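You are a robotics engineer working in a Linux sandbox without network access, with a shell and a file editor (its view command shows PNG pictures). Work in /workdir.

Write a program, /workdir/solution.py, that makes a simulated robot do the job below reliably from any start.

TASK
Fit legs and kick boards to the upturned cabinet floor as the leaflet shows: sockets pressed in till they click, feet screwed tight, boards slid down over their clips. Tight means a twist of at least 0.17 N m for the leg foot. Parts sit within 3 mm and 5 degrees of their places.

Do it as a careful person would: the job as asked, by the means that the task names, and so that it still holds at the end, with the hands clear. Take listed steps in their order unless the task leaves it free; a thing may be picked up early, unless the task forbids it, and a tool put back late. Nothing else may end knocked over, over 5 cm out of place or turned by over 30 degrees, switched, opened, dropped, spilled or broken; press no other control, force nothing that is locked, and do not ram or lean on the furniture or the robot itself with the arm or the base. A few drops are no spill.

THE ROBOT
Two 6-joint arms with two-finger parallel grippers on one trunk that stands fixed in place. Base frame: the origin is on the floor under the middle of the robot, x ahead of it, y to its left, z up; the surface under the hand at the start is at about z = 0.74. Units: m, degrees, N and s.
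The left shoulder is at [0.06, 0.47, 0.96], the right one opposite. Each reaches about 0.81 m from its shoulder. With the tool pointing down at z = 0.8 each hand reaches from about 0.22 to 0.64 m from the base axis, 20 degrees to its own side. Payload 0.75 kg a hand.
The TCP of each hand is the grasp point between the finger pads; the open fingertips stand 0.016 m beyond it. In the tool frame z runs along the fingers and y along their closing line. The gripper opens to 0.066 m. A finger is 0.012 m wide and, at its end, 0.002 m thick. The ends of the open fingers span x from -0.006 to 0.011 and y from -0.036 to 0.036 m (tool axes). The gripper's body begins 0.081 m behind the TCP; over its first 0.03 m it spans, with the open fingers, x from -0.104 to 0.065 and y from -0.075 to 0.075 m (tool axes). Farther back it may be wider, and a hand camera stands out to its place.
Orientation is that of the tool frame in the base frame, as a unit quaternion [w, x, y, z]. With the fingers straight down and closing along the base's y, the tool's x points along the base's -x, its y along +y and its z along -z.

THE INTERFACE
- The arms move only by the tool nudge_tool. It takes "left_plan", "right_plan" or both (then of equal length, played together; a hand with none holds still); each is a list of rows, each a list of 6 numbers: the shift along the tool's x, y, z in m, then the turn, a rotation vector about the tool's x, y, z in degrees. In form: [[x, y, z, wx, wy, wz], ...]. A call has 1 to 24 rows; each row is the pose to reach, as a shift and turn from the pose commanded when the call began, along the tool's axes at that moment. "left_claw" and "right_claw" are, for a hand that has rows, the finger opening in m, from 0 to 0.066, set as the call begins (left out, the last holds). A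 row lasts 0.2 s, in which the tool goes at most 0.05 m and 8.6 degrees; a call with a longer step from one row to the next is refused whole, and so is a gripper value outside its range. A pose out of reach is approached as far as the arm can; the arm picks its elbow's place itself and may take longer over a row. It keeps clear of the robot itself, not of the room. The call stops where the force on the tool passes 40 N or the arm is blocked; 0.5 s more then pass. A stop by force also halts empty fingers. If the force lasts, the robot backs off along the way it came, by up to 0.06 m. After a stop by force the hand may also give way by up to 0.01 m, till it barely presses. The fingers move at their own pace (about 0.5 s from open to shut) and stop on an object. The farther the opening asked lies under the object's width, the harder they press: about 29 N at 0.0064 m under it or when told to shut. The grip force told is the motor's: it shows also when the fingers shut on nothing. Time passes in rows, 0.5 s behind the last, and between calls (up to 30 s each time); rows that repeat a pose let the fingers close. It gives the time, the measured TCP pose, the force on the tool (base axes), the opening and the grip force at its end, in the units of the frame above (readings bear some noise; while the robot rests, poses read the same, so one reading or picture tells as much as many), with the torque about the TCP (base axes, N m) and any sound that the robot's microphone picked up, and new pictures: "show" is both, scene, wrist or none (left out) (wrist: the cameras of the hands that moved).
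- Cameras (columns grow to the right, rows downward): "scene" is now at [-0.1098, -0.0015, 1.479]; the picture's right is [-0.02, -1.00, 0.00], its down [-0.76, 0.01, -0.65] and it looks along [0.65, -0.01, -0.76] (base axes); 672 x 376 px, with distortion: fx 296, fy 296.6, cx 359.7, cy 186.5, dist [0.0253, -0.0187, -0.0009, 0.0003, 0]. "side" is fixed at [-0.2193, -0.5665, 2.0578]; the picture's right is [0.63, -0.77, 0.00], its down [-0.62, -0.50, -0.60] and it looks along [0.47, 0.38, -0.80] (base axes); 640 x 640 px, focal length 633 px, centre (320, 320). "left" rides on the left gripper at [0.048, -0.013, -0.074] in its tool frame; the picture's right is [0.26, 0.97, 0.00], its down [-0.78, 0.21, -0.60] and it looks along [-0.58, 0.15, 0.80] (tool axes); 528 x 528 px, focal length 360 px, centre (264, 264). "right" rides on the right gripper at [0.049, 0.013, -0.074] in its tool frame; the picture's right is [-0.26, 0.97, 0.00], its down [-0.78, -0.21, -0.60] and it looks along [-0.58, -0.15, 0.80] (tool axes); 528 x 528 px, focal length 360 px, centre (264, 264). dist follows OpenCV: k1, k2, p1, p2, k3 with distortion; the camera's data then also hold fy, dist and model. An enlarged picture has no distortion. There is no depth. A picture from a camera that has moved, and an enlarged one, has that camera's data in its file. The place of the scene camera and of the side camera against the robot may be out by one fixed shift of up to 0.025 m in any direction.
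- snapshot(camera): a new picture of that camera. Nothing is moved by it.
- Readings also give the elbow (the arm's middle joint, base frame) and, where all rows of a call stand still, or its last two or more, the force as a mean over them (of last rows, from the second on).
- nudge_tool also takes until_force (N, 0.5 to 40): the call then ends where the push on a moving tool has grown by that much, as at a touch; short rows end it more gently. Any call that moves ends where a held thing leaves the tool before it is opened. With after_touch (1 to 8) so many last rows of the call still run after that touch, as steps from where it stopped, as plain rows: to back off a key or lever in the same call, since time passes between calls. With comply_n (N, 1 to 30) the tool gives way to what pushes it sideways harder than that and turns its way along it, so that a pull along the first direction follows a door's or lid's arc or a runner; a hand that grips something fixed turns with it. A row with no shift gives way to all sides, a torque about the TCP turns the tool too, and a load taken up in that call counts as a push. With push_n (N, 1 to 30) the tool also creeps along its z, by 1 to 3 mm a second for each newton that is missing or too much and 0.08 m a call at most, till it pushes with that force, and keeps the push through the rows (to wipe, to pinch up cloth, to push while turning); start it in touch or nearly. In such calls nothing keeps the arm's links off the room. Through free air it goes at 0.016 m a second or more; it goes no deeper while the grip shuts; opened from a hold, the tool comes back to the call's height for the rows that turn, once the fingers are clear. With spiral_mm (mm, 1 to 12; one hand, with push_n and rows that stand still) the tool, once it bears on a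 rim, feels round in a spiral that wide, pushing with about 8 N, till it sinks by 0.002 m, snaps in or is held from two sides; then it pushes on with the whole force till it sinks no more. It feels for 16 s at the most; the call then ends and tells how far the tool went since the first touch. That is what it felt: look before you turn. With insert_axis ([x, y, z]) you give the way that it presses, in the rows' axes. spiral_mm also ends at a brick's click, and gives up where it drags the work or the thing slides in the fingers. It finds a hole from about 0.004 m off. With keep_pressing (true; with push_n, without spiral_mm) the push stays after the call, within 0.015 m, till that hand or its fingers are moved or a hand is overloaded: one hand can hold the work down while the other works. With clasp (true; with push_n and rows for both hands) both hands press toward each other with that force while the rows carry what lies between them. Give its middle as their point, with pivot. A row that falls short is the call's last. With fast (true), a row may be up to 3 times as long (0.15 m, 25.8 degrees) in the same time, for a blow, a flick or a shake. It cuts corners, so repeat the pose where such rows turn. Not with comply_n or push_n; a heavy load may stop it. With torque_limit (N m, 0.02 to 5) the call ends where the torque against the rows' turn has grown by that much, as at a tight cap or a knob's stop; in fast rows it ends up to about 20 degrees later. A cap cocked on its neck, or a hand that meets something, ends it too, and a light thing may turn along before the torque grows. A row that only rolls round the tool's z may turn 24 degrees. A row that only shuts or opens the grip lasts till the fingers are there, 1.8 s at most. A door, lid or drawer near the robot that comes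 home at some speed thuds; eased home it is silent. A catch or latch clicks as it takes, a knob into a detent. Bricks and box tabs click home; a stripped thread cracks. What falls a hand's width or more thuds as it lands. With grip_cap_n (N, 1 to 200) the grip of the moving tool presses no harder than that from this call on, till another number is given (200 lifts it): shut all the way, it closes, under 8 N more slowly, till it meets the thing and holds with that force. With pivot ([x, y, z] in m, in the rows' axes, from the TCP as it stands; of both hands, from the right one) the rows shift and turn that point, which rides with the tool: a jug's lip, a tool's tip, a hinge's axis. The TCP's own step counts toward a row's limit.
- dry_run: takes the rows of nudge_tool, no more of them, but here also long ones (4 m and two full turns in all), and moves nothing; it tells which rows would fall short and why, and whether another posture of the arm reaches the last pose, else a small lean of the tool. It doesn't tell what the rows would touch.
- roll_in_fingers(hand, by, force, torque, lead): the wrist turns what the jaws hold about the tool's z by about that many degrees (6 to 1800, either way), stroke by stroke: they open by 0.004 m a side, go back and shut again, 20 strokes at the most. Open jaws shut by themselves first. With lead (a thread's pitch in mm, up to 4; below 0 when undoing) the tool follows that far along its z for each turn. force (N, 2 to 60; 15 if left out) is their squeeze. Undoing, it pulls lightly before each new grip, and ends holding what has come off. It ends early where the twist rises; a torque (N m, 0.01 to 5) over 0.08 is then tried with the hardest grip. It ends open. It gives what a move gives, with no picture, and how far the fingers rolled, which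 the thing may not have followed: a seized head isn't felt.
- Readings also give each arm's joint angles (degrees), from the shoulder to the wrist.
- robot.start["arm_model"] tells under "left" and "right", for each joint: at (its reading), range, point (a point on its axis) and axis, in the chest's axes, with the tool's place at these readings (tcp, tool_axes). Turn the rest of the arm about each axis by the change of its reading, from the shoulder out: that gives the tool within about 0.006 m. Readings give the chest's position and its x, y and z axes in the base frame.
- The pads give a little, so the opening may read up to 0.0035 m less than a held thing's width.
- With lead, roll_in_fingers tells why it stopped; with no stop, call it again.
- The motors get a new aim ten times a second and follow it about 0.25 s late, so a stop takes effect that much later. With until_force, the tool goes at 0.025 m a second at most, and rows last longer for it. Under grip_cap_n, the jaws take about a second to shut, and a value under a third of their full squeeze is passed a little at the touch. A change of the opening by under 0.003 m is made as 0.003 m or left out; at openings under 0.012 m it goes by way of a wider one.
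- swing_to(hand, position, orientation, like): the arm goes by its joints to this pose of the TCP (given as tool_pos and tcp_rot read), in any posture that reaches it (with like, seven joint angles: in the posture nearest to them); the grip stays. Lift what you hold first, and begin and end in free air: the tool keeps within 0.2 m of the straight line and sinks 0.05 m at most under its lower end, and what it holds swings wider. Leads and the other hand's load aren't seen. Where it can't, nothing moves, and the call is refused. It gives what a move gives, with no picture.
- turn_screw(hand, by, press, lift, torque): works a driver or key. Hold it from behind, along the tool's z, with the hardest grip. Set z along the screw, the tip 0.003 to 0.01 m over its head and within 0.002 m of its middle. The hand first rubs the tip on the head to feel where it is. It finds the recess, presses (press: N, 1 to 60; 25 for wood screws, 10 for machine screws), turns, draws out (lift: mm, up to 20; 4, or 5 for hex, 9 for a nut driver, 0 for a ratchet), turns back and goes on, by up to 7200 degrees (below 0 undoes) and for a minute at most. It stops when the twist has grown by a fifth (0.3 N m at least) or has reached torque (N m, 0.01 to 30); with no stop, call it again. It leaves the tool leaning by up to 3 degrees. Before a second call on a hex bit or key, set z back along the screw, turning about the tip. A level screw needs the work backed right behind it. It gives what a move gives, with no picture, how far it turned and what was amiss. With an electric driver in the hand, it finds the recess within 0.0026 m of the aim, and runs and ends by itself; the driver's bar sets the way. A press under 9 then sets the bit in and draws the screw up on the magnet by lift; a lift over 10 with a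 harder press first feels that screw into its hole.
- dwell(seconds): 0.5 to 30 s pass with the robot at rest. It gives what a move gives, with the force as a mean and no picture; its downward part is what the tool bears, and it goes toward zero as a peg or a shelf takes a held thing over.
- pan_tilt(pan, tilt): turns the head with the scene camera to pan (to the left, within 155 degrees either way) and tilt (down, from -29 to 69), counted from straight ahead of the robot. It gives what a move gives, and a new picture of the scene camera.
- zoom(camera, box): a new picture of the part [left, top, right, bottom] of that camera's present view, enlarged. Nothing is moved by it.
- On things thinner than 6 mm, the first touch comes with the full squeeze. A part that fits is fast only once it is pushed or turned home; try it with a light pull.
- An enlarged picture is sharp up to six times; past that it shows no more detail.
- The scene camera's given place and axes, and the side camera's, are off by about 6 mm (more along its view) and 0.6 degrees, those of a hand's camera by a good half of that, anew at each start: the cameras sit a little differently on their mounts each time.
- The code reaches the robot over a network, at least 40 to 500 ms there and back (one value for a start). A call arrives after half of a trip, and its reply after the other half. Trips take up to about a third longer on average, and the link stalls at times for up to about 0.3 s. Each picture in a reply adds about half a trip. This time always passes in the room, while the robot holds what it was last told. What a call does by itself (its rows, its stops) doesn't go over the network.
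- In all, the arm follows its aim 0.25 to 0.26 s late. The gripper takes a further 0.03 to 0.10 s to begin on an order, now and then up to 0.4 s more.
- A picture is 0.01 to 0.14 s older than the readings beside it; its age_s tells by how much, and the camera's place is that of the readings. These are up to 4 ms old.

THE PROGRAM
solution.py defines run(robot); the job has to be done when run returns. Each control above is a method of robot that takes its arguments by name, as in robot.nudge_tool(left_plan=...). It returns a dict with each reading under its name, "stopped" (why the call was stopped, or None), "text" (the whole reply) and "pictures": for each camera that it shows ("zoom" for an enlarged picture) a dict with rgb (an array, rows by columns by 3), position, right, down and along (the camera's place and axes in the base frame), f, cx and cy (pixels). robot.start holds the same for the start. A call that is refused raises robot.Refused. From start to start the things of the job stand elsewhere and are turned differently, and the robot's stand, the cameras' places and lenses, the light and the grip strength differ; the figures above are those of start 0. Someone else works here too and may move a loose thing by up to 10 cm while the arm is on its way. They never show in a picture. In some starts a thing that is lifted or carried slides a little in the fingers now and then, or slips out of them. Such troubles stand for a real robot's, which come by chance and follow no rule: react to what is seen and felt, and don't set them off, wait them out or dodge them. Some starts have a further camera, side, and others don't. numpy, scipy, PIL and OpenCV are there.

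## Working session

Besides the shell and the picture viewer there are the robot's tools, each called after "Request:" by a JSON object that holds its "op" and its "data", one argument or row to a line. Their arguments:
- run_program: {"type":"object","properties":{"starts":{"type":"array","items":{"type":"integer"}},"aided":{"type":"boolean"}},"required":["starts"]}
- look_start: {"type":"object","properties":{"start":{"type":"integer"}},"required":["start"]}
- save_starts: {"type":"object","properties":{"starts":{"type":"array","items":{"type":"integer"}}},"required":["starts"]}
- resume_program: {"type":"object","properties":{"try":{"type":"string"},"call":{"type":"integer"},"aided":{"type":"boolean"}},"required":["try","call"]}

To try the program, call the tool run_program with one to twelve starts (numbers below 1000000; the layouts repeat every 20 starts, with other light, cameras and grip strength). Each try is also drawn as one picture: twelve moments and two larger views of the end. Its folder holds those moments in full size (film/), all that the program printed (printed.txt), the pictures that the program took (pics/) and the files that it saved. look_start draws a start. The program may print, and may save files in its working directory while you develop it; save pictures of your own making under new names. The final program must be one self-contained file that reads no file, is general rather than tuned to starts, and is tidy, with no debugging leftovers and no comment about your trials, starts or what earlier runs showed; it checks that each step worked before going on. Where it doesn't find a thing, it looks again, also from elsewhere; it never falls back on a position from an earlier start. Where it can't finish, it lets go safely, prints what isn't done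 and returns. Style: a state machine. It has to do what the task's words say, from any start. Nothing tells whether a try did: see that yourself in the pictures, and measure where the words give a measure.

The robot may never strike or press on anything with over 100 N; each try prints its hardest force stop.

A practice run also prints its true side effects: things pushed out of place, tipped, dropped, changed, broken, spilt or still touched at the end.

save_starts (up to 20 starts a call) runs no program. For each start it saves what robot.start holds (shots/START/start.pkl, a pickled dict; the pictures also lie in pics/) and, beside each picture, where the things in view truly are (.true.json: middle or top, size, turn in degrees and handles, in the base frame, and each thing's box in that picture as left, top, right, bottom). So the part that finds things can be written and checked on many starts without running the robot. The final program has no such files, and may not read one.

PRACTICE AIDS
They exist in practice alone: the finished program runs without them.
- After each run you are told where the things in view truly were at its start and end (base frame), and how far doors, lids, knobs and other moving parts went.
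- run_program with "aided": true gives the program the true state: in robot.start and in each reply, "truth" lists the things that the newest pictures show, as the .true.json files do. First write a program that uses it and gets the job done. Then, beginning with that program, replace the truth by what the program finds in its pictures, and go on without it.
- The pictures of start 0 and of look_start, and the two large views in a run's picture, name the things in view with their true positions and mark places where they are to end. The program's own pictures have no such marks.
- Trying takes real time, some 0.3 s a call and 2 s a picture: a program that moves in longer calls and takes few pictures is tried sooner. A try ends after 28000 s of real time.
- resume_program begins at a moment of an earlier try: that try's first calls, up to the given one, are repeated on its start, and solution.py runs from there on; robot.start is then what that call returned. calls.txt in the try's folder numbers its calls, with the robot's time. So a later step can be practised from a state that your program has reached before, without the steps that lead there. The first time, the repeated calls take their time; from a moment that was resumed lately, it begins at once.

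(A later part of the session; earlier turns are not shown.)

```bash
cd /workdir && cat src/p8*
```

```text
# ---------------------------------------------------------------- skills

ROOM = 30 * MM
PITCH = 3 * MM
TIGHT_TWIST = 0.33
FINE_BLURS = 1.5, 1.0, 0.5, 0.3, 0.2
STAGGER = 13 * MM
SLACKEST = 0.9, 0.3
SNAP_FORCES = 12, 18, 24, 29, 34


class Hand(Arm):
    """An arm at work among the things on the bench.

    Fine moves steer the load, whose pose in the tool is the hold, or else the bare tool.
    The nose is the point of it that matters most.
    """

    def __init__(self, robot, side):
        super().__init__(robot, side)
        self.world = self.load = self.width = None
        self.hold, self.nose = np.eye(4), PAD
        self.bias, self.parked = np.zeros(6), False

    # Moving about

    def room(self, path):
        """The clearance of the hand and its load in each of these postures."""
        tools = self.tool_at(path)
        gaps = arm_clearance(self.world, self, tools, self.opening, [self.load], most=ROOM)
        if self.load:
            points = apply(tools @ self.hold, self.load.kind.skin)
            gaps = np.minimum(gaps, clearance(self.world, points, [self.load], most=ROOM))
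        return gaps

    def crowding(self, path):
        if np.isnan(path).any():
            return np.inf
        gaps = self.room(path)
        return np.mean((1 - gaps / ROOM) ** 4) + 10 * (gaps < 3 * MM).sum()

    def ascent(self, joints, height):
        """The freest way up from a posture."""
        tool = self.tool_at(joints)
        rises = np.linspace(0, 1, 7)[:, None] * (height - tool[2, 3])
        if rises[-1] < 5 * MM:
            return joints[None]
        inward = (self.shoulder - tool[:3, 3]) * [1, 1, 0]
        ways = [self.solve(np.array([pose(rise * (UP + lean * unit(inward))) @ tool for rise in rises]), SLACK)
                for lean in (0, 0.3, 0.7, 1.2)]
        ways.append(joints - rises / np.linalg.norm(inward) * [0, 1, 0, 0, 0, 0])
        return ways[np.argmin([self.crowding(way) + 0.01 * k for k, way in enumerate(ways)])]

    def travel(self, goal, claw=None):
        """Go to a posture over the top of everything."""
        if np.isnan(goal).any():
            raise Trouble(f"the {self.side} arm cannot reach that far")
        options, self.parked = [], False
        for height in (0.88, 0.93, 0.99, 1.06):
            up, down = self.ascent(self.joints, height), self.ascent(goal, height)
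            tucked = [np.r_[way[-1, 0], self.rest[1:3], 0, self.rest[4], way[-1, 5]] for way in (up, down)]
            for via in ([], tucked[1:], tucked):
                corners = np.array([up[-1], *via, down[-1]])
                crowding = self.crowding(np.linspace(corners[:-1], corners[1:], 14).reshape(-1, 6)) * len(corners)
                options.append((crowding + 0.002 * len(options), [*up[1:], *np.repeat(corners, 2, 0), *down[-2::-1]]))
                if crowding < 0.002:
                    break
            if min(option[0] for option in options) < 0.02:
                break
        self.follow(min(options, key=lambda option: option[0])[1], claw)

    def lift(self, height=0.04):
        """Go straight up as far as the arm reaches, and with a load till that is out of what it stands in."""
        if self.load:
            self.load.frame = self.frame
            tops = [thing.corners[:, 2].max() for thing in self.world.touching(self.load) if thing.kind is not CARDS]
            height = max(height, max(tops, default=0) + 0.012 - self.load.corners[:, 2].min())
        path = self.solve(np.array([raised(self.tool, rise) for rise in np.arange(6 * MM, height + 3 * MM, 6 * MM)]), SLACK)
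        self.follow([self.joints, *itertools.takewhile(lambda joints: np.isfinite(joints[0]), path)])

    def park(self):
        if not self.parked:
            self.travel(self.rest)
            self.swing(self.rest)
            self.parked = True

    def grasp(self, claw):
        self.send([self.aim] * 4, claw)

    # Fine moves

    @property
    def frame(self):
        return self.tool @ self.hold

    def postures(self, frames):
        joints = self.solve(np.asarray(frames) @ inverse(self.hold), SLACK)
        if np.isnan(joints).any():
            raise Trouble(f"the {self.side} arm cannot reach that far")
        return joints

    def stroke(self, frame, distances, way=-1, force=0.0, along=UP):
        """Aims that lead through these distances from a pose, going away (1) or toward it (-1)."""
        joints = self.postures([pose(distance * along) @ frame for distance in (*distances, distances[-1] + 5 * MM)])
        rates = joints[-1] - joints[-2]
        self.sense = way * np.sign(rates) * (abs(rates) > 0.075 * DEG)
        return [one + self.lead(one, self.sense) + self.bias + self.yield_to(one, -force * along, self.tip(frame))
                for one in joints[:-1]]

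    def glide(self, frames):
        """Aims that lead smoothly through these poses."""
        joints = self.postures(frames)
        senses = np.clip(np.gradient(joints, axis=0) / (0.6 * DEG), -1, 1)
        return [one + self.lead(one, sense) + self.bias for one, sense in zip(joints, senses)]

    def tip(self, frame):
        return apply(frame, self.nose[None])[0]

    def offset(self, frame):
        """How far the nose lies and is turned from where this pose would have it."""
        return np.r_[self.tip(self.frame) - self.tip(frame), pose_step(self.frame @ inverse(frame))[3:]]

    def sunk(self, frame):
        return -self.offset(frame)[2]

    def astray(self, frame, by=4 * MM):
        return np.linalg.norm(self.offset(frame)[:2]) > by

    def under(self, frame):
        """This pose, moved level to where the nose now is."""
        return pose(self.offset(frame)[:3] * [1, 1, 0]) @ frame

    def learn(self, frame, gain):
        errors = np.nan_to_num(self.solve(frame @ inverse(self.hold), SLACK) - self.joints)
        self.bias = np.clip(self.bias + gain * errors, -2 * DEG, 2 * DEG)

    def learn_line(self, frame, gain):
        """Learn from the nose's level offset and turn alone."""
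        offset = self.offset(frame)
        self.learn(pose(-offset[:3] * [1, 1, 0]) @ spun(self.frame, self.tip(self.frame), turn("z", -offset[5] / DEG)), gain)

    def line_up(self, frame, distance, within, tries, along=UP):
        """Dip toward a pose again and again, learning where to aim, till the nose stops on its line."""
        goal = pose(distance * along) @ frame
        for _ in range(tries):
            self.send(self.stroke(goal, [8 * MM] * 2, 1, along=along)
                      + self.stroke(goal, np.array([7, 5.5, 4, 2.5, 1, 0, 0, 0]) * MM, along=along))
            offset, first = self.offset(goal), not self.bias.any()
            lever = self.load.kind.shape.high[0] if self.load else 0.02
            aligned = np.linalg.norm([*np.cross(offset[:3], along), offset[:3] @ along / 3, offset[5] * lever]) < within
            self.learn(goal, 0.9 if first else 0.3 if aligned else 0.5)
            if aligned:
                break

    # Taking and leaving

    def sight(self, thing):
        """Measure a resting thing from close by, trying the poses in which it looks alike from afar."""
        kind, shape, world = thing.kind, thing.kind.shape, self.world
        view, others = self.look(thing.corners, 20 * MM), screens(world.things, thing)
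        guesses = [thing.frame]
        if kind in (CLIPS, TRIMS, POSTS):
            quarters = kind is not POSTS and kind.upright(thing.frame)
            guesses += turned(shape, thing.frame, (90, 180, 270) if quarters else (180,) * (not kind.upright(thing.frame)))
        if kind in (FEET, *BOARDS) and kind.upright(thing.frame) and not world.on_floor(thing):
            guesses.append(raised(thing.frame, 2 * BENCH_Z + POCKET - 2 * thing.corners[:, 2].min()))
        step = 1.5 * MM / np.linalg.norm((thing.corners - thing.middle)[:, :2], axis=1).max() / DEG
        found = [locate(shape, view, turned(shape, guess, np.arange(-4, 5) * step), disc(15 * MM, 1.2 * MM), LEVEL, others, 2)
                 for guess in guesses]
        leaning = [fit_leaning(shape, frame, view, others) for frame, share in found if share > 0.2]
        frame, share = max(found + [(frame, share - 0.07) for frame, share in leaning], key=lambda one: one[1])
        if share < 0.36:
            world.things.remove(thing)
            world.phantoms.append(thing)
            raise Trouble(f"a {kind.name} is not where it was")
        if kind is FEET:
            frame = frame @ turn("z", -pose_step(inverse(thing.frame) @ frame)[5] / DEG)
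        thing.frame = frame

    def approach(self, pick):
        """Hover over a thing and measure it; whether it lies as the pick supposes."""
        before = pick.thing.frame
        self.travel(self.solve(backed(before @ pick.approach, HOVER)), pick.opening)
        self.sight(pick.thing)
        return (np.array(gap(before, pick.thing.frame)) < (6 * MM, 6 * DEG)).all()

    def take(self, pick):
        """Close on a thing from the hover above it."""
        goal = pick.thing.frame @ pick.approach
        self.bias, back = np.zeros(6), unit(UP - goal[:3, 2])
        self.line_up(goal, 22 * MM, 2.5 * MM, 3, back)
        self.send(self.stroke(goal, np.array([17, 12, 8, 5, 3, 1.5, 0, 0, 0]) * MM, along=back))
        if np.linalg.norm(self.offset(goal)[:3] * [1, 1, 0.7]) > 2.2 * MM:
            self.learn(goal, 0.6)
            self.line_up(goal, 0, 2.2 * MM, 2, back)
        self.grasp(0)
        if abs(self.opening + 0.6 * MM - pick.width) > 3 * MM:
            self.grasp(pick.opening)
            raise Trouble(f"the fingers did not close on the {pick.thing.kind.name}")
        self.load, self.width, self.nose = pick.thing, pick.width, np.zeros(3)
        self.load.seat, self.load.fast = None, False
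        self.hold = step_pose(pose_step(inverse(self.tool) @ goal) * [1, 0, 1, 0, 1, 0]) @ inverse(pick.grip)

    def unload(self):
        thing, self.load.frame = self.load, self.frame
        self.load, self.hold, self.nose = None, np.eye(4), PAD
        return thing

    def check_load(self):
        if self.load and self.opening < self.width - 6 * MM:
            lost = self.unload()
            self.world.things.remove(lost)
            raise Trouble(f"a {lost.kind.name} slipped out of the fingers")

    def measure_load(self):
        """Find how the load lies in the fingers, between which it may slide and swivel."""
        self.check_load()
        shape, tool, frame = self.load.kind.shape, self.tool, self.frame
        view, pad = self.look(apply(frame, shape.corners)), apply(tool, PAD[None])[0]
        tool, frame = self.tool, self.frame
        shifts = disc(12 * MM, 1.2 * MM)[:, [0, 2, 1]] @ tool[:3, :3].T
        merit, found, share = -np.inf, frame, 0.0
        for angles in (range(-9, 10, 3), [*range(-36, -9, 3), *range(12, 37, 3)]):
            for angle in angles if share < 0.55 else ():
                guess = spun(frame, pad, step_pose(np.r_[0, 0, 0, tool[:3, 1] * angle * DEG]))
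                fit = locate(shape, view, [guess], shifts, FREE, tries=2, blurs=FINE_BLURS)
                moved = pose_step(pose(-PAD) @ inverse(tool) @ fit[0] @ inverse(self.hold) @ pose(PAD))
                doubt = abs(moved) @ [4, 15, 3, 0.3, 0.15, 0.3 * (self.load.kind is not FEET)]
                if fit[1] - doubt > merit:
                    merit, (found, share) = fit[1] - doubt, fit
        if share < 0.33:
            raise Trouble(f"the {self.load.kind.name} was not made out in the fingers")
        self.hold, self.load.frame = inverse(tool) @ found, found

    def feel_load(self):
        """Check the load after a touch; a long one swivels easily and is measured again."""
        if self.load.kind in (*BOARDS, TRIMS):
            self.measure_load()
        self.check_load()

    def let_go(self):
        """Open the fingers and draw them up from the load."""
        self.unload()
        self.grasp(self.width + 10 * MM)
        self.lift(0.035)

    def set_down(self, frame):
        """Stand the load on a free spot."""
        thing, self.nose = self.load, np.zeros(3)
        self.travel(self.postures(raised(frame, 0.03)))
        self.check_load()
        with contextlib.suppress(Trouble):
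            self.measure_load()
        self.bias = np.zeros(6)
        self.line_up(frame, 5 * MM, 2.5 * MM, 2)
        self.send(self.stroke(frame, np.array([3.5, 2, 0.5, -1, -2.5, -2.5]) * MM))
        self.let_go()
        thing.frame, thing.score = frame, 0.6

    def abandon(self):
        """Lower the load onto whatever is under it, and let go."""
        height = apply(self.frame, self.load.kind.shape.corners)[:, 2].min() - BENCH_Z
        with contextlib.suppress(Trouble):
            self.send(self.stroke(self.frame, -np.linspace(0, height, 20)), until_force=6)
        self.let_go()

    def withdraw(self):
        """Get clear of whatever the hand is at; a load that does not come up with it is let go."""
        with contextlib.suppress(Trouble):
            self.check_load()
        if not self.load:
            self.send([self.aim] * 4, self.opening + 8 * MM, grip_cap_n=200)
            return self.lift()
        try:
            self.lift()
        except Trouble:
            self.let_go()

    # Fitting

    def viewpoint(self, entry, guide, mouth):
        """A posture near the entry in which the hand's camera sees most of a guide's mouth past the load."""
        if self.load.kind in BOARDS:
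            moves = np.array(list(itertools.product(range(-100, 101, 25), (-20, -40, -60), (16, 30)))) * MM @ entry[:3, :3].T
        else:
            moves = np.array(list(itertools.product(*[(0, -20, 20, -45, 45)] * 2, (16, 30)))) * MM
        tools = np.array([pose(move) @ entry for move in moves]) @ inverse(self.hold)
        joints = self.solve(tools)
        room = self.room(np.nan_to_num(joints))
        merits = -4 * np.linalg.norm(moves, axis=1) - 5 * (room < 3 * MM) - np.maximum(0.6 - room / (20 * MM), 0)
        merits[np.isnan(joints[:, 0])] = -np.inf
        for k in np.flatnonzero(merits > merits.max() - 1):
            view = self.view_from(tools[k], self.opening)
            points = apply(guide.frame, guide.kind.shape.outline(apply(inverse(guide.frame), view.eye[None])[0])[1])
            points = points[np.linalg.norm(points - mouth, axis=1) < (0.025 if guide.kind is CLIPS else 0.045)]
            others = [(self.load.kind.shape, tools[k] @ self.hold, MM)]
            others += screens(self.world.all(FEET, POSTS), guide) * (guide.kind is CLIPS)
            merits[k] += view.clear(points, others).sum() / max(1, len(points))
        return joints[merits.argmax()]

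    def measure_guide(self, guide, mouth):
        """How a guide is moved from where it should stand."""
        view = self.look(mouth + CORNERS * 0.035 - 0.01 * UP)
        shape, others = guide.kind.shape, screens(self.world.things, guide)
        frames = turned(shape, guide.frame, (-3, 0, 3) if guide.kind is CLIPS else (0,))
        frame, share = locate(shape, view, frames, disc(5 * MM, 1.2 * MM), FREE if guide.kind is POSTS else UPRIGHT,
                              others, blurs=FINE_BLURS[1:])
        if share < 0.25:
            raise Trouble(f"the {guide.kind.name} was not made out past the {self.load.kind.name}")
        return frame @ inverse(guide.frame)

    def survey_seat(self, seat, twin):
        """Measure the load and its guides; give the load's pose at the entry that suits them best, and their mouths."""
        start = raised(self.world.home(seat) @ twin, seat.depth)
        rates, errors, mouths = [], [], []
        for guide in self.world.guides(seat):
            mouth = self.world.mouth(seat, guide)
            self.travel(self.viewpoint(start, guide, mouth))
            self.measure_load()
            moved = self.measure_guide(guide, mouth)
            mouths.append((mouth, apply(moved, mouth[None])[0]))
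            firm = guide.frame[:2, :2].T[guide.kind in BOARDS:]
            rates += [*firm @ np.c_[np.eye(2), np.cross(UP, mouth - start[:3, 3])[:2]], [0, 0, 0.02]]
            errors += [*firm @ (mouths[-1][1] - mouth)[:2], 0.02 * heading(moved)]
        if not mouths:
            raise Trouble(f"there is nothing to hold the {seat.kind.name}")
        x, y, angle = np.linalg.lstsq(rates, errors)[0]
        rise = np.mean([seen[2] - planned[2] for planned, seen in mouths])
        entry = shift(x, y, rise) @ spun(start, start[:3, 3], turn("z", angle / DEG))
        return entry, [(apply(inverse(start), planned[None])[0] * [1, 1, 0], seen) for planned, seen in mouths]

    def between_boards(self, seat, entry, mouths):
        """The trim's entry, moved clear of the boards' ends; a board that leaves it no room has to be shifted."""
        for board, (nose, mouth) in zip(self.world.guides(seat), mouths):
            away = board.seat.away * board.frame[:3, 0]
            taken = (apply(entry, nose[None])[0] - mouth) @ away - 0.5 * MM
            if taken > 1.3 * MM:
                board.fast = False
                raise Trouble(f"the {board.kind.name} stands too far into the corner")
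            entry = pose(-away * max(taken, 0) / 2) @ entry
        return entry

    def peck(self, entry):
        """Dip the nose into its guide, and aim better where it lands beside it; whether it went in."""
        self.send(self.stroke(entry, [8 * MM] * 2, 1) + self.stroke(entry, np.arange(7, -5, -1.5) * MM)
                  + self.stroke(entry, [-5.5 * MM] * 3, force=1.0))
        self.feel_load()
        if 1.5 * MM < self.sunk(entry) <= 4.5 * MM and not self.astray(entry):
            self.send(self.stroke(self.under(entry), np.array([-1.5, -3, -4, -4, -4]) * MM - self.sunk(entry), force=3.0))
            self.feel_load()
        if self.sunk(entry) > 4.5 * MM and not self.astray(entry):
            return True
        self.learn_line(entry, 0.5)
        return False

    def probe(self, entry, reach):
        """Peck at an entry, and then round about it; give the pose at which the nose went in, or None."""
        spokes = [shift()] * 3 + [shift(reach * np.cos(angle), reach * np.sin(angle)) for angle in np.arange(5) * 0.8 * np.pi]
        return next((spoke @ entry for spoke in spokes if self.peck(spoke @ entry)), None)

    def thread_rails(self, seat, entry, mouths, reach):
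        """Bring a board in from the side and its rails over their clips in turn; give its pose at the second, or None."""
        options = []
        for (early, first), (late, second) in (mouths, mouths[::-1]):
            roll = max(STAGGER - (first[2] - second[2]), 0) / (early[0] - late[0]) / DEG
            rolled = entry @ turn("y", roll)
            cost = strain(self, raised(rolled, 0.02) @ inverse(self.hold)) + (roll / 2) ** 2
            options.append((cost, rolled, ((early, first), (late, second))))
        _, rolled, order = min(options, key=lambda option: option[0])
        for number, (self.nose, mouth) in enumerate(order):
            stage = pose(mouth - self.tip(rolled)) @ rolled
            if number == 0:
                self.send(self.stroke(stage @ seat.aside(6, 20), [12 * MM] * 3))
                self.line_up(stage @ seat.aside(3, 6), 3 * MM, 2.5 * MM, 3)
                self.line_up(stage, 3 * MM, 1.5 * MM, 3)
            found = self.probe(stage, reach)
            if found is None:
                return None
        return pose(self.tip(found) - self.tip(entry)) @ entry

    def enter(self, seat, twin):
        """Bring the load into its guides; give its pose at their mouths."""
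        self.bias = np.zeros(6)
        for reach in np.array([0.7, 1.3, 1.9]) * MM:
            entry, mouths = self.survey_seat(seat, twin)
            if seat.kind in BOARDS:
                found = self.thread_rails(seat, entry, mouths, reach)
            else:
                entry = self.between_boards(seat, entry, mouths) if seat.kind is TRIMS else entry
                self.line_up(entry, 3 * MM, 1.5 * MM, 3)
                found = self.probe(entry, reach)
            if found is not None:
                return found
            self.send(self.stroke(entry, np.linspace(-self.sunk(entry), 10 * MM, 6), 1)
                      + self.stroke(entry @ seat.aside(6, 20), [10 * MM] * 2, 1))
        raise Trouble(f"the {seat.kind.name} would not go in")

    def slide(self, entry, depth, steered=False):
        """Go down along a guide, pushing harder only where it sticks; if steered, hold to the line within the play."""
        step = (12 if steered else 20) * MM
        while self.sunk(entry) < depth - 2.5 * MM:
            before = self.sunk(entry)
            self.learn_line(entry, 0.4 * steered)
            for force in (0, 4, 9):
                heights = -np.linspace(self.sunk(entry), min(before + step, depth), 7)
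                self.send(self.stroke(entry, np.r_[heights, heights[-1]], force=force))
                if self.astray(entry, 6 * MM):
                    raise Trouble("the hand was pushed off its line")
                if self.sunk(entry) > min(before + 0.4 * step, depth - 2.5 * MM):
                    break
            else:
                return

    def clicked(self):
        return "snap" in self.heard or "click" in self.heard

    def press(self, entry, depth, forces):
        """Press home, harder and harder till there is a click; give the depth that was reached."""
        line = self.under(entry)
        with contextlib.suppress(Trouble):
            for force in itertools.takewhile(lambda _: not self.clicked(), forces):
                self.send(self.stroke(line, [-depth] * 3, force=force))
        reached = self.sunk(entry)
        self.send(self.stroke(self.frame, [0] * 2))
        return reached

    def fit(self, seat, twin):
        """Set the load into a seat."""
        self.heard = ""
        self.lower(seat, self.enter(seat, twin) @ seat.aside(*SLACKEST))

    def reseat(self, pick):
        """Lift a board a little on its clips, and set it down where it leaves room for the trim."""
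        board, seat = pick.thing, pick.thing.seat
        move = inverse(board.frame) @ self.world.home(seat) @ seat.aside(*SLACKEST)
        board.shifts += 1
        self.approach(pick)
        goal = board.frame @ move
        self.take(pick)
        self.send(self.stroke(self.under(goal), np.linspace(3 * MM, 16 * MM, 6), 1))
        self.lower(seat, goal)

    def lower(self, seat, entry):
        """Take the load down its guides along the line of this pose, and leave it in its seat."""
        entry = raised(entry, max(-self.sunk(entry), 0))
        depth = entry[2, 3] - self.world.berth(seat)[2, 3]
        if seat.kind is SOCKETS:
            self.press(entry, depth, SNAP_FORCES)
            if not self.clicked():
                raise Trouble("the socket did not click")
        else:
            self.slide(entry, depth, steered=seat.kind in BOARDS)
            if self.press(entry, depth, (3,)) < depth - 3.5 * MM:
                raise Trouble(f"the {seat.kind.name} stuck on its way down")
        self.check_load()
        thing = self.load
        thing.seat, thing.fast = seat, seat.kind is SOCKETS
        try:
            self.let_go()
        finally:
            thing.frame = self.world.berth(seat)

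    # Making fast

    def gauge(self, thing, least=0.3):
        """Measure how far above its seat a thing stands; NaN if it does not show there."""
        shape, home = thing.kind.shape, self.world.home(thing.seat)
        view, others = self.look(thing.corners, 12 * MM), screens(self.world.things, thing)
        heights = np.arange(-2 * MM, thing.seat.short + 8 * MM, 1.2 * MM)
        shifts = (disc(2.5 * MM, 1.2 * MM)[:, None] + np.outer(heights, UP)).reshape(-1, 3)
        frame, share = locate(shape, view, [home], shifts, UPRIGHT, others, 4, slack=(3 * MM, 3 * DEG))
        offset = frame[:3, 3] - home[:3, 3]
        if share < least or np.linalg.norm(offset[:2]) > 4 * MM:
            return np.nan
        thing.frame = raised(home, max(offset[2], 0))
        return offset[2]

    def tamp(self, thing, tool):
        """Push a thing down with the shut fingertips, and feel and see that it is home."""
        depth = thing.frame[2, 3] - self.world.home(thing.seat)[2, 3]
        self.travel(self.postures(raised(tool, 0.03)), 0)
        self.bias, self.heard = np.zeros(6), ""
        self.line_up(tool, 6 * MM, 2 * MM, 2)
        self.slide(tool, depth)
        felt = abs(self.press(tool, depth, SNAP_FORCES if thing.kind is SOCKETS else (5, 10)) - depth) < 3.5 * MM
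        self.lift()
        self.grasp(OPEN)
        rise = self.gauge(thing)
        if not (felt if np.isnan(rise) else rise < 2 * MM):
            raise Trouble(f"the {thing.kind.name} is not home")

    def turn_wheel(self, tools, squeeze):
        """Pinch a wheel so lightly that it can slip, turn it, and come back open; give the twist at the end."""
        stride = 2 if tilt_of(tools[0]) < 11 and len(tools) > 12 else 1
        aims, twist = self.glide(tools)[::stride], 0.0
        with contextlib.suppress(Trouble):
            self.send(aims[:1] * 6 + aims + aims[-1:] * 2, 0, grip_cap_n=squeeze, fast=stride > 1)
            twist = self.moment[2]
        reached = abs(self.postures(tools) - self.joints).sum(1).argmin()
        back = self.glide(tools[::-1])[len(tools) - 1 - reached::2 * stride] + self.glide(tools[[0, 0]])
        self.send([self.aim] * 3 + back, OPEN, grip_cap_n=200, fast=True)
        self.learn(tools[0], 0.3)
        return twist

    def screw(self, foot, sweep):
        """Wind a foot down with a light pinch, and tighten it with a firm one."""
        home, swept = pose(wheel_of(self.world.home(foot.seat))), SWEEP_STEP * np.arange(len(sweep))
        hovers = raised(pose(wheel_of(foot.frame)) @ sweep, 0.03)
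        first = (strain(self, hovers) + swept / 360).argmin()
        self.travel(self.postures(hovers[first]), OPEN)
        self.bias, lowest, idle, squeeze = np.zeros(6), np.inf, 0, 12
        while idle < 900 + 2 * swept[-1]:
            rise = self.gauge(foot)
            if np.isnan(rise):
                raise Trouble("the foot was not made out on its post")
            tools = raised(home @ sweep, np.maximum(rise - swept / 360 * PITCH, 0))
            if lowest == np.inf:
                descent = self.stroke(tools[first], np.array([20, 12, 6, 3, 0, 0]) * MM)
                self.send(descent + self.glide(tools[[*range(first, 0, -1), 0, 0]]))
            lowest, idle = (rise, 0) if rise < lowest - 0.7 * MM else (lowest, idle + max(swept[-1], 120))
            twist = max(self.turn_wheel(tools[:7], squeeze) for _ in range(2)) if rise < 1.2 * MM or idle > 350 else 0
            if twist > TIGHT_TWIST and rise < 2.5 * MM:
                return self.lift()
            if twist > TIGHT_TWIST / 2:
                squeeze, idle = min(squeeze + 2, 24), idle - swept[-1] / 2
            else:
                self.turn_wheel(tools, 7 if idle > 350 else 4)
        raise Trouble("the foot would not screw down")
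```

```bash
cd /workdir && cat src/p6*
```

```text
# ---------------------------------------------------------------- things

def resting(shape, down):
    """A shape's pose when it lies at the origin on the face that looks this way."""
    planes = ConvexHull(shape.corners).equations
    plane = planes[(planes[:, :3] @ down).argmax()]
    frame = pose(rotation=Rotation.align_vectors(-UP, plane[:3])[0].as_matrix())
    return shift(*-(frame[:2, :3] @ shape.middle), -plane[3]) @ frame


@dataclass(eq=False)
class Kind:
    """A sort of thing: its tint is a span of brightness and one of warmth, both against the bench's."""
    name: str
    shape: Shape
    count: int
    tint: tuple
    downs: tuple = ()
    twins: tuple = (np.eye(4),)
    metal: bool = False

    def __post_init__(self):
        shape = self.shape
        self.rests = [resting(shape, down) for down in ((0, 0, -1), *self.downs)]
        points = np.random.default_rng(0).uniform(shape.low, shape.high, (3000, 3))
        self.filling = points[shape.distance(points) < -0.8 * MM][:90]
        self.skin = shape.points[::max(1, len(shape.points) // 200)]

    def span(self, rest):
        """The turn in degrees after which a part that rests in this way looks the same again."""
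        return 360 / len([twin for twin in self.twins if np.allclose(twin[:3, :3] @ rest[2, :3], rest[2, :3])])

    def upright(self, frame):
        return any((frame @ twin)[2, 2] > 0.95 for twin in self.twins)

    def marks(self, frame):
        """Points of a thing in this pose that show its tint; bright metal shows it on top only."""
        points = apply(frame, self.filling)
        if self.metal and abs(frame[2, 2]) > 0.9:
            points[:, 2] = apply(frame, self.shape.corners)[:, 2].max()
        return points


def turns(count):
    return tuple(turn("z", 360 * k / count) for k in range(count))


def flipped(shape, axis):
    return pose(UP * shape.high[2]) @ step_pose(np.r_[0, 0, 0, np.pi * unit(np.array(axis, float))])


WOOD, WALNUT = (-0.6, 0.7, 0.09, 0.5), (-1.7, -0.3, 0.1, 0.52)
BOARD_DOWNS = (0, -1, 0), (0, 1, 0), (0, 0, 1)
SOCKETS = Kind("socket", SOCKET, 4, (-4, -0.65, -0.5, -0.02), ((1, 0, 0.26), (0, 0, 1)), turns(4))
POSTS = Kind("post", POST, 4, (-1.5, -0.2, -0.45, -0.08), ((1, 0, 0), (0, 0, 1)), turns(4))
CLIPS = Kind("clip", CLIP, 4, (-1.6, 0.5, 0.55, 3), ((0, 1, 0), (-1, 0, 0)), (np.eye(4), flipped(CLIP, (1, 0, 0))))
FEET = Kind("foot", FOOT, 4, (-4, 1, -0.5, -0.09), ((1, 0, -0.54), (0, 0, 1)), turns(16))
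LONG_BOARDS = Kind("long board", LONG_BOARD, 1, WALNUT, BOARD_DOWNS)
SHORT_BOARDS = Kind("short board", SHORT_BOARD, 1, WALNUT, BOARD_DOWNS)
TRIMS = Kind("corner trim", TRIM, 1, (-0.8, 0.3, -0.45, -0.11), ((-1, 0, 0), (1, 0, 0), (1, 1, 0)),
             (np.eye(4), flipped(TRIM, (1, 1, 0))), metal=True)
STRIPS = Kind("strip", STRIP, 1, WOOD, (), turns(2))
RACKS = Kind("rack", RACK, 1, WOOD, (), turns(2))
PANELS = Kind("floor", PANEL, 1, WOOD)
CARDS = Kind("leaflet", CARD, 1, WOOD)
BOARDS = LONG_BOARDS, SHORT_BOARDS
PARTS = *BOARDS, POSTS, FEET, SOCKETS, CLIPS, TRIMS
POCKET = 8 * MM
BENCH = np.array([[-0.232, -0.67], [0.42, 0.67]])


@dataclass(eq=False)
class Thing:
    """A thing on the bench. One that has a seat is fast once it is found pressed or screwed home."""
    kind: Kind
    frame: np.ndarray
    seat: object = None
    score: float = 1.0
    fast: bool = False
    shifts: int = 0
    origin: np.ndarray = None

    @property
    def middle(self):
        return apply(self.frame, self.kind.shape.middle[None])[0]

    @property
    def corners(self):
        return apply(self.frame, self.kind.shape.corners)

    def distance(self, points):
        return self.kind.shape.distance(apply(inverse(self.frame), points))

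    def covers(self, points, margin=0.0):
        """Whether points lie over this thing's base."""
        local, shape = apply(inverse(self.frame), points)[..., :2], self.kind.shape
        return ((local > shape.low[:2] - margin) & (local < shape.high[:2] + margin)).all(-1)


def screens(things, around=None, margin=1.5 * MM):
    """These things as what may hide another; with a thing given, only its neighbours."""
    return [(thing.kind.shape, thing.frame, margin) for thing in things if around is None or thing is not around
            and np.linalg.norm(thing.middle - around.middle) < thing.kind.shape.radius + around.kind.shape.radius + 0.1]


class Finder:
    """Finds things in one view by their tints and their edges."""

    def __init__(self, view, world):
        self.view, self.world, self.tints = view, world, {}
        self.shrink = max(1, round(1.2 * MM * view.focal / (view.eye[2] - BENCH_Z)))
        ticks = [np.arange(*span, 4 * MM) for span in world.bench.T]
        self.grid = np.stack(np.meshgrid(*ticks, [BENCH_Z]), -1).reshape(-1, 3)
        self.grid = self.grid[view.shows(view.pixels(self.grid))]
        small = cv2.resize(view.shades, None, fx=1 / self.shrink, fy=1 / self.shrink, interpolation=cv2.INTER_AREA)
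        pixels = (np.moveaxis(np.indices(small.shape[:2])[::-1], 0, -1) + 0.5) * self.shrink - 0.5
        ground = view.on_level(pixels, BENCH_Z)[..., :2]
        self.unseen = ((ground < world.bench[0]) | (ground > world.bench[1])).any(-1).astype(np.uint8)
        self.unseen[[0, -1]] = self.unseen[:, [0, -1]] = 1
        for hulls, frame, margin in view.screens:
            self.paint(self.unseen, hulls, frame, 2 * margin)
        small = small - self.bench_shade(small)
        self.brightness, self.warmth = small.mean(2), small[..., 0] - small[..., 2]

    def bench_shade(self, small):
        """The bench's own colour at each pixel, as a smooth surface."""
        y, x = np.indices(small.shape[:2]) / max(small.shape) - 0.5
        terms = np.dstack([x ** i * y ** j for i in range(4) for j in range(4 - i)]).astype(np.float32)
        bare = self.grid[self.sample(self.hidden(self.world.things), self.grid) == 0][::5]
        if len(bare) < 100:
            return np.median(small, (0, 1))
        known, shades = self.sample(terms, bare), self.sample(small, bare)
        level = np.median(shades, 0)
        misses = shades - level
        for width in (0.3, 0.15, 0.1, 0.07):
            weighted = known.T * np.exp(-(misses.mean(1) / width) ** 2 - (misses.std(1) / 0.04) ** 2)
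            factors = np.linalg.solve(weighted @ known + 0.02 * np.eye(known.shape[1]), weighted @ (shades - level))
            misses = shades - level - known @ factors
        return level + terms @ factors

    def pixels(self, points):
        return (self.view.pixels(points) + 0.5) / self.shrink - 0.5

    def sample(self, image, points):
        x, y = np.moveaxis(np.clip(self.pixels(points).round(), 0, np.array(image.shape[1::-1]) - 1).astype(int), -1, 0)
        return image[y, x]

    def paint(self, mask, hulls, frame, margin):
        for cloud in hulls.clouds:
            cloud = apply(frame, cloud)
            depth = ((cloud - self.view.eye) @ self.view.frame[:3, 2]).clip(0.02)
            outline = cv2.convexHull(self.pixels(cloud).clip(-5000, 5000).round().astype(np.int32))
            cv2.fillConvexPoly(mask, outline, 1)
            cv2.polylines(mask, [outline], True, 1, 1 + int(2 * margin * self.view.focal / depth.mean() / self.shrink))

    def hidden(self, things):
        """The pixels that are off the bench, or taken up by the hand or by these things."""
        mask = self.unseen.copy()
        for thing in things:
            self.paint(mask, thing.kind.shape, thing.frame, 1.5 * MM)
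        return mask

    def tinted(self, tint):
        """For each pixel, from 1 where it has this tint to -1."""
        if tint not in self.tints:
            margins = [(self.brightness - tint[0]) / 0.1, (tint[1] - self.brightness) / 0.1,
                       (self.warmth - tint[2]) / 0.04, (tint[3] - self.warmth) / 0.04]
            self.tints[tint] = np.clip(np.minimum.reduce(margins), -1, 1)
        return self.tints[tint]

    def evidence(self, kind, but=None):
        """The kind's tint; where a known thing shows, nothing counts against it, nor for it if they look alike."""
        things = self.world.all(CARDS, *PARTS) if kind in PARTS else self.world.things
        things = [thing for thing in things if thing is not but]
        alike = [thing for thing in things if max(thing.kind.tint[2], kind.tint[2]) < min(thing.kind.tint[3], kind.tint[3])]
        tint = self.tinted(kind.tint)
        return np.where(self.hidden(things), 0.7 * np.maximum(tint, 0) * (1 - self.hidden(alike)), tint)

    def guesses(self, kind, rest, evidence, count):
        """The likeliest rough poses of a kind that rests in this way."""
        shape = kind.shape
        places = self.grid + UP * self.world.support(kind, self.grid)[:, None]
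        near = cv2.dilate(cv2.blur(evidence, (3, 3)), np.ones((17, 17), np.uint8))
        places = places[self.sample(near, places + UP * kind.marks(rest)[:, 2].mean()) > 0.3]
        for card in self.world.all(CARDS):
            local = apply(inverse(card.frame), places)
            places = places[(local[:, 0] < -5 * MM) | (abs(local[:, 1]) > CARD.high[1])]
        reach = np.linalg.norm(apply(rest, shape.corners)[:, :2], axis=1).max()
        span = kind.span(rest)
        angles = np.linspace(0, span, round(span * DEG * reach / (6 * MM)), endpoint=False)
        cells = np.unique((places[:, :2] // 0.12) @ [1, 100], return_inverse=True)[1]
        fills, groups = [], []
        for k, angle in enumerate(angles):
            points = kind.marks(turn("z", angle) @ rest)
            fill = self.sample(evidence, places[:, None] + points[:10]).mean(1)
            fill[fill > -0.1] = self.sample(evidence, places[fill > -0.1, None] + points[10:]).mean(1)
            fills.append(fill)
            groups += [(fill[cells == cell].max(), k, cell) for cell in np.unique(cells[fill > 0.1])]
        rows = []
        for best, k, cell in sorted(groups)[-200:]:
            chosen = (cells == cell) & (fills[k] > max(0.1, best - 0.45))
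            centre = places[chosen].mean(0)
            guess = Thing(kind, pose(centre) @ turn("z", angles[k]) @ rest)
            others = screens(self.world.all(*PARTS), guess)
            edges = edge_scores(self.view, shape, guess.frame, places[chosen] - centre, 3 * MM, others)
            rows += list(np.c_[edges * (1 + fills[k][chosen]), np.full(len(edges), angles[k]), places[chosen]])
        rows = np.reshape(rows, (-1, 5))
        while count and len(rows):
            _, angle, *place = rows[rows[:, 0].argmax()]
            yield pose(place) @ turn("z", angle) @ rest, 2 * MM / reach / DEG
            alike = abs((rows[:, 1] - angle + span / 2) % span - span / 2) < 50
            rows, count = rows[~alike | (np.linalg.norm(rows[:, 2:] - place, axis=1) > 0.016)], count - 1

    def rate(self, thing, evidence=None):
        """Score how well a thing shows at its place; give how much of it is in sight, and the edges it explains."""
        shape, others = thing.kind.shape, screens(self.world.things, thing)
        trace = Trace(self.view, shape, thing.frame, 1.5 * MM, others)
        thing.score = 0.0
        if len(trace.index) < 12:
            return 0.0, 0.0
        weights, trust = trace.pull(thing.frame, 0.5 * MM)[1], trace.trust
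        evidence = self.evidence(thing.kind, thing) if evidence is None else evidence
        votes = self.sample(evidence, thing.kind.marks(thing.frame))
        tint = np.clip(0.4 + votes.sum() / (abs(votes).sum() + 12), 0, 1)
        thing.score = tint * np.average(weights, weights=trust) * min(1.0, 0.5 + trace.sight)
        return trace.sight, (tint * weights - 0.3) @ trust * shape.spacing

    def refine(self, thing, radius, angles=(0,)):
        """The pose near a thing's own in which it shows best."""
        shape, others = thing.kind.shape, screens(self.world.things, thing)
        frame = search_shape(shape, thing.frame, self.view, radius, angles, others, 1.5 * MM)
        return fit_shape(shape, frame, self.view, blurs=(1.5, 0.8, 0.5), others=others)[0]

    def candidates(self, kind, lying):
        evidence = self.evidence(kind).astype(np.float32)
        count = 4 + self.world.missing(kind) * (4 if kind in (CLIPS, TRIMS) else 1)
        upright = [kind.rests[0]] + [shift(z=POCKET) @ kind.rests[0]] * (kind in BOARDS)
        guesses = [guess for rest in upright + kind.rests[1:] * lying for guess in self.guesses(kind, rest, evidence, count)]
        for frame, angle in guesses + [(frame, 1) for frame in self.world.niches(kind)]:
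            thing = Thing(kind, frame)
            thing.frame = self.refine(thing, 6.1 * MM, (-angle, 0, angle))
            yield self.rate(thing, evidence)[1] * (1.15 if frame[2, 2] > 0.9 else 1), thing

    def add(self, kinds, least, lying=False):
        """Put the best suited things of these kinds into the world, up to their numbers."""
        found = [one for kind in kinds if self.world.missing(kind) for one in self.candidates(kind, lying)]
        for _, thing in sorted(found, key=lambda one: -one[0]):
            if self.world.missing(thing.kind) and not self.world.overlaps(thing):
                self.rate(thing)
                if thing.score > least + 0.2 * self.world.refuted(thing):
                    self.world.things.append(thing)

    def review(self):
        """Drop the loose things that no longer show where they were; whether there were any."""
        gone = []
        for thing in self.world.loose(*PARTS, STRIPS, RACKS):
            frame, before = thing.frame, thing.score
            thing.frame = self.refine(thing, 4.6 * MM)
            if self.rate(thing)[0] > 0.35 and thing.score < min(0.3, 0.5 * before):
                gone.append(thing)
            thing.frame, thing.score = frame, max(thing.score, 0.8 * before)
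        self.world.things = [thing for thing in self.world.things if thing not in gone]
        return bool(gone)

    def review_boards(self):
        """Measure the fitted boards: one beside its seat is loose, and one far out in its play is not fast."""
        for board in (board for board in self.world.all(*BOARDS) if board.seat):
            seat, board.frame = board.seat, self.refine(board, 0.04)
            x, y = (inverse(self.world.home(seat)) @ board.frame)[:2, 3]
            if np.hypot(x, y) > 6 * MM:
                board.seat, board.fast = None, False
            elif seat.away * x < 0 or np.hypot(x, y) > 2.3 * MM:
                board.fast &= board.shifts >= 3 or not self.world.empty(STEPS[-1])

    def add_card(self):
        shifts = disc(0.16, 3 * MM)
        shifts = shifts[abs(shifts[:, 0]) < 0.05]
        frames = [self.world.floor @ shift(0.265, 0, BENCH_Z - FLOOR_Z) @ turn("z", angle) @ turn("y", 25)
                  for angle in range(-15, 16)]
        scores = np.array([edge_scores(self.view, CARD, frame, shifts, 3 * MM) for frame in frames])
        which, where = np.unravel_index(scores.argmax(), scores.shape)
        self.world.things.append(Thing(CARDS, pose(shifts[where]) @ frames[which]))

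    def complete(self):
        """Look for all that is missing: first for what shows clearly, then for the rest."""
        if self.world.missing(CARDS):
            self.add_card()
        self.add((STRIPS,), 0.06)
        self.add(BOARDS, 0.35, lying=True)
        self.add((RACKS,), 0.15)
        for least, lying in ((0.58, False), (0.45, True), (0.33, True)):
            self.add(PARTS, least, lying)
        self.add((STRIPS, RACKS), 0.15)

    def find_floor(self):
        """Follow the cabinet floor, which is loose, to where it now lies."""
        world = self.world
        others = screens(world.things, world.panel)
        for radius, angles, step in ((0.012, range(-2, 3), 1.2 * MM), (0.12, range(-30, 31), 3 * MM)):
            frame = search_shape(PANEL, world.floor, self.view, radius, angles, others, step)
            frame, share = fit_shape(PANEL, frame, self.view, blurs=(3, 1.5, 0.8, 0.5, 0.3), others=others)
            if share > 0.5:
                return world.move_floor(frame)
        raise Trouble("the cabinet floor was not made out")


@dataclass(eq=False)
class Seat:
    """A part's place in the floor's frame, what guides it, how deep it goes, and how far short it is let go.

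    For a board, away is the sense along its length that leads from the corner.
    """
    kind: Kind
    frame: np.ndarray
    guides: tuple
    depth: float
    short: float = 0.0
    away: int = 0

    def aside(self, lengthwise, outward):
        """A board's shift by so many millimetres away from the corner and from the legs."""
        return shift(self.away * lengthwise * MM, -abs(self.away) * outward * MM)


def on_leg(kind, leg, guide, bottom, depth, angle=0, short=0):
    return Seat(kind, pose(LEGS[leg] + bottom * MM * UP) @ turn("z", angle), (guide,), depth * MM, short * MM)


# The leaflet's steps. Legs are numbered front left, front right, back right, back left.
STEPS = (
    [on_leg(SOCKETS, leg, PANELS, -11, 11) for leg in (3, 2, 0, 1)],
    [on_leg(POSTS, leg, SOCKETS, 5, 24) for leg in (3, 2, 0, 1)],
    [on_leg(CLIPS, leg, POSTS, 29, 56, 180) for leg in (0, 1)],
    [on_leg(CLIPS, 2, POSTS, 29, 56, -90), on_leg(CLIPS, 1, POSTS, 43, 42, -90)],
    [on_leg(FEET, leg, POSTS, 63.7, 21.2, short=12) for leg in (3, 2, 0, 1)],
    [Seat(LONG_BOARDS, shift(-100.8 * MM, 15 * MM) @ turn("z", -90), (CLIPS,), 43 * MM, away=-1)],
    [Seat(SHORT_BOARDS, shift(7.5 * MM, -120.8 * MM), (CLIPS,), 57 * MM, away=1)],
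    [Seat(TRIMS, shift(-108.8 * MM, -128.8 * MM), BOARDS, 90 * MM, 16 * MM)])
SEATS = [seat for step in STEPS for seat in step]


class World:
    """What is known to be on the bench, and what went wrong so far."""

    def __init__(self, floor):
        self.panel = Thing(PANELS, floor)
        self.things, self.bench = [self.panel], BENCH + floor[:2, 3]
        self.failures, self.phantoms = [], []

    @property
    def floor(self):
        return self.panel.frame

    def home(self, seat):
        return self.floor @ seat.frame

    def berth(self, seat):
        """Where a part stands when it is let go in a seat."""
        return raised(self.home(seat), seat.short)

    def guides(self, seat):
        """The things along which a part slides into a seat, the lowest first."""
        near = self.touching(Thing(seat.kind, self.home(seat)))
        return sorted((thing for thing in near if thing.kind in seat.guides and (thing.seat or thing.kind is PANELS)),
                      key=lambda thing: round(thing.frame[2, 3], 3))

    def mouth(self, seat, guide):
        """The point at which a part enters a guide."""
        points, top = apply(self.home(seat), seat.kind.shape.points), guide.corners[:, 2].max()
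        near = points[guide.distance(points) < 3 * MM]
        return np.r_[(near.min(0) + near.max(0))[:2] / 2, top]

    def all(self, *kinds):
        return [thing for thing in self.things if thing.kind in kinds]

    def loose(self, *kinds):
        return [thing for thing in self.all(*kinds) if not thing.seat]

    def missing(self, kind):
        return kind.count - len(self.all(kind))

    def empty(self, seats):
        filled = [thing.seat for thing in self.things]
        return [seat for seat in seats if seat not in filled]

    def open_seats(self):
        """The seats still to be filled in the first step that is not done."""
        return next(filter(None, map(self.empty, STEPS)), [])

    def niches(self, kind):
        """Poses inside other things in which one of this kind may stand."""
        if kind is RACKS:
            return [raised(board.frame @ shift(x * MM, y * MM), BENCH_Z - board.frame[2, 3]) for board in self.loose(*BOARDS)
                    if board.kind.upright(board.frame) for x in range(-30, 31, 10) for y in (-46, 30)]
        return [frame for seat in self.open_seats() if seat.kind is kind for frame in (self.home(seat), self.berth(seat))]

    def adopt(self):
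        """Count the loose parts that stand in an open seat as put there."""
        for thing, seat in itertools.product(self.loose(*PARTS), self.open_seats()):
            if thing.kind is seat.kind and not thing.seat and self.empty([seat]):
                for frame, twin in itertools.product((self.home(seat), self.berth(seat)), thing.kind.twins):
                    if (np.array(gap(thing.frame @ twin, frame)) < (4 * MM, 12 * DEG)).all():
                        thing.seat, thing.frame = seat, frame

    def touching(self, thing):
        points = apply(thing.frame, thing.kind.shape.points)
        return [other for other in self.things if other is not thing and other.distance(points).min() < 3 * MM]

    def refuted(self, thing):
        """How often a closer look found no such thing at this place."""
        return sum(other.kind is thing.kind and np.linalg.norm(other.middle - thing.middle) < 0.012 for other in self.phantoms)

    def mishaps(self, arm, tools):
        """The extra cost of tool poses that are like those in which something went wrong."""
        costs = np.zeros(len(tools))
        for failed in (tool for other, tool in self.failures if other is arm):
            near = np.linalg.norm(tools[:, :2, 3] - failed[:2, 3], axis=1) < 0.035
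            costs += 2.0 * near * ((tools[:, :3, :3] * failed[:3, :3]).sum((1, 2)) > 2.9)
        return costs

    def move_floor(self, frame):
        for thing in self.things:
            if thing is not self.panel and (thing.seat or self.on_floor(thing)):
                thing.frame = frame @ inverse(self.floor) @ thing.frame
        self.panel.frame = frame

    def on_floor(self, thing):
        return self.panel.covers(thing.middle[None])[0]

    def support(self, kind, points):
        """How far above the bench a thing of this kind stands at these points."""
        heights = np.zeros(len(points))
        for holder, kinds, height in ((PANELS, PARTS, FLOOR_Z - BENCH_Z), (STRIPS, (FEET,), POCKET)):
            for thing in self.all(holder) if kind in kinds else ():
                heights[thing.covers(points)] = height
        return heights

    def overlaps(self, thing):
        points = apply(thing.frame, thing.kind.filling)
        rivals = self.all(*PARTS) if thing.kind in PARTS else self.things
        return any((other.distance(points) < (-MM if other.seat else 3 * MM)).mean() > (0.5 if other.seat else 0.08)
                   for other in rivals if other is not thing)

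    def foreseen(self, kind):
        """This world with all that is fitted before the last part of a kind, and that part's seat."""
        seat = [seat for seat in SEATS if seat.kind is kind][-1]
        later = copy.copy(self)
        later.things = self.things + [Thing(other.kind, self.home(other), other) for other in self.empty(SEATS[:SEATS.index(seat)])]
        return later, seat
```

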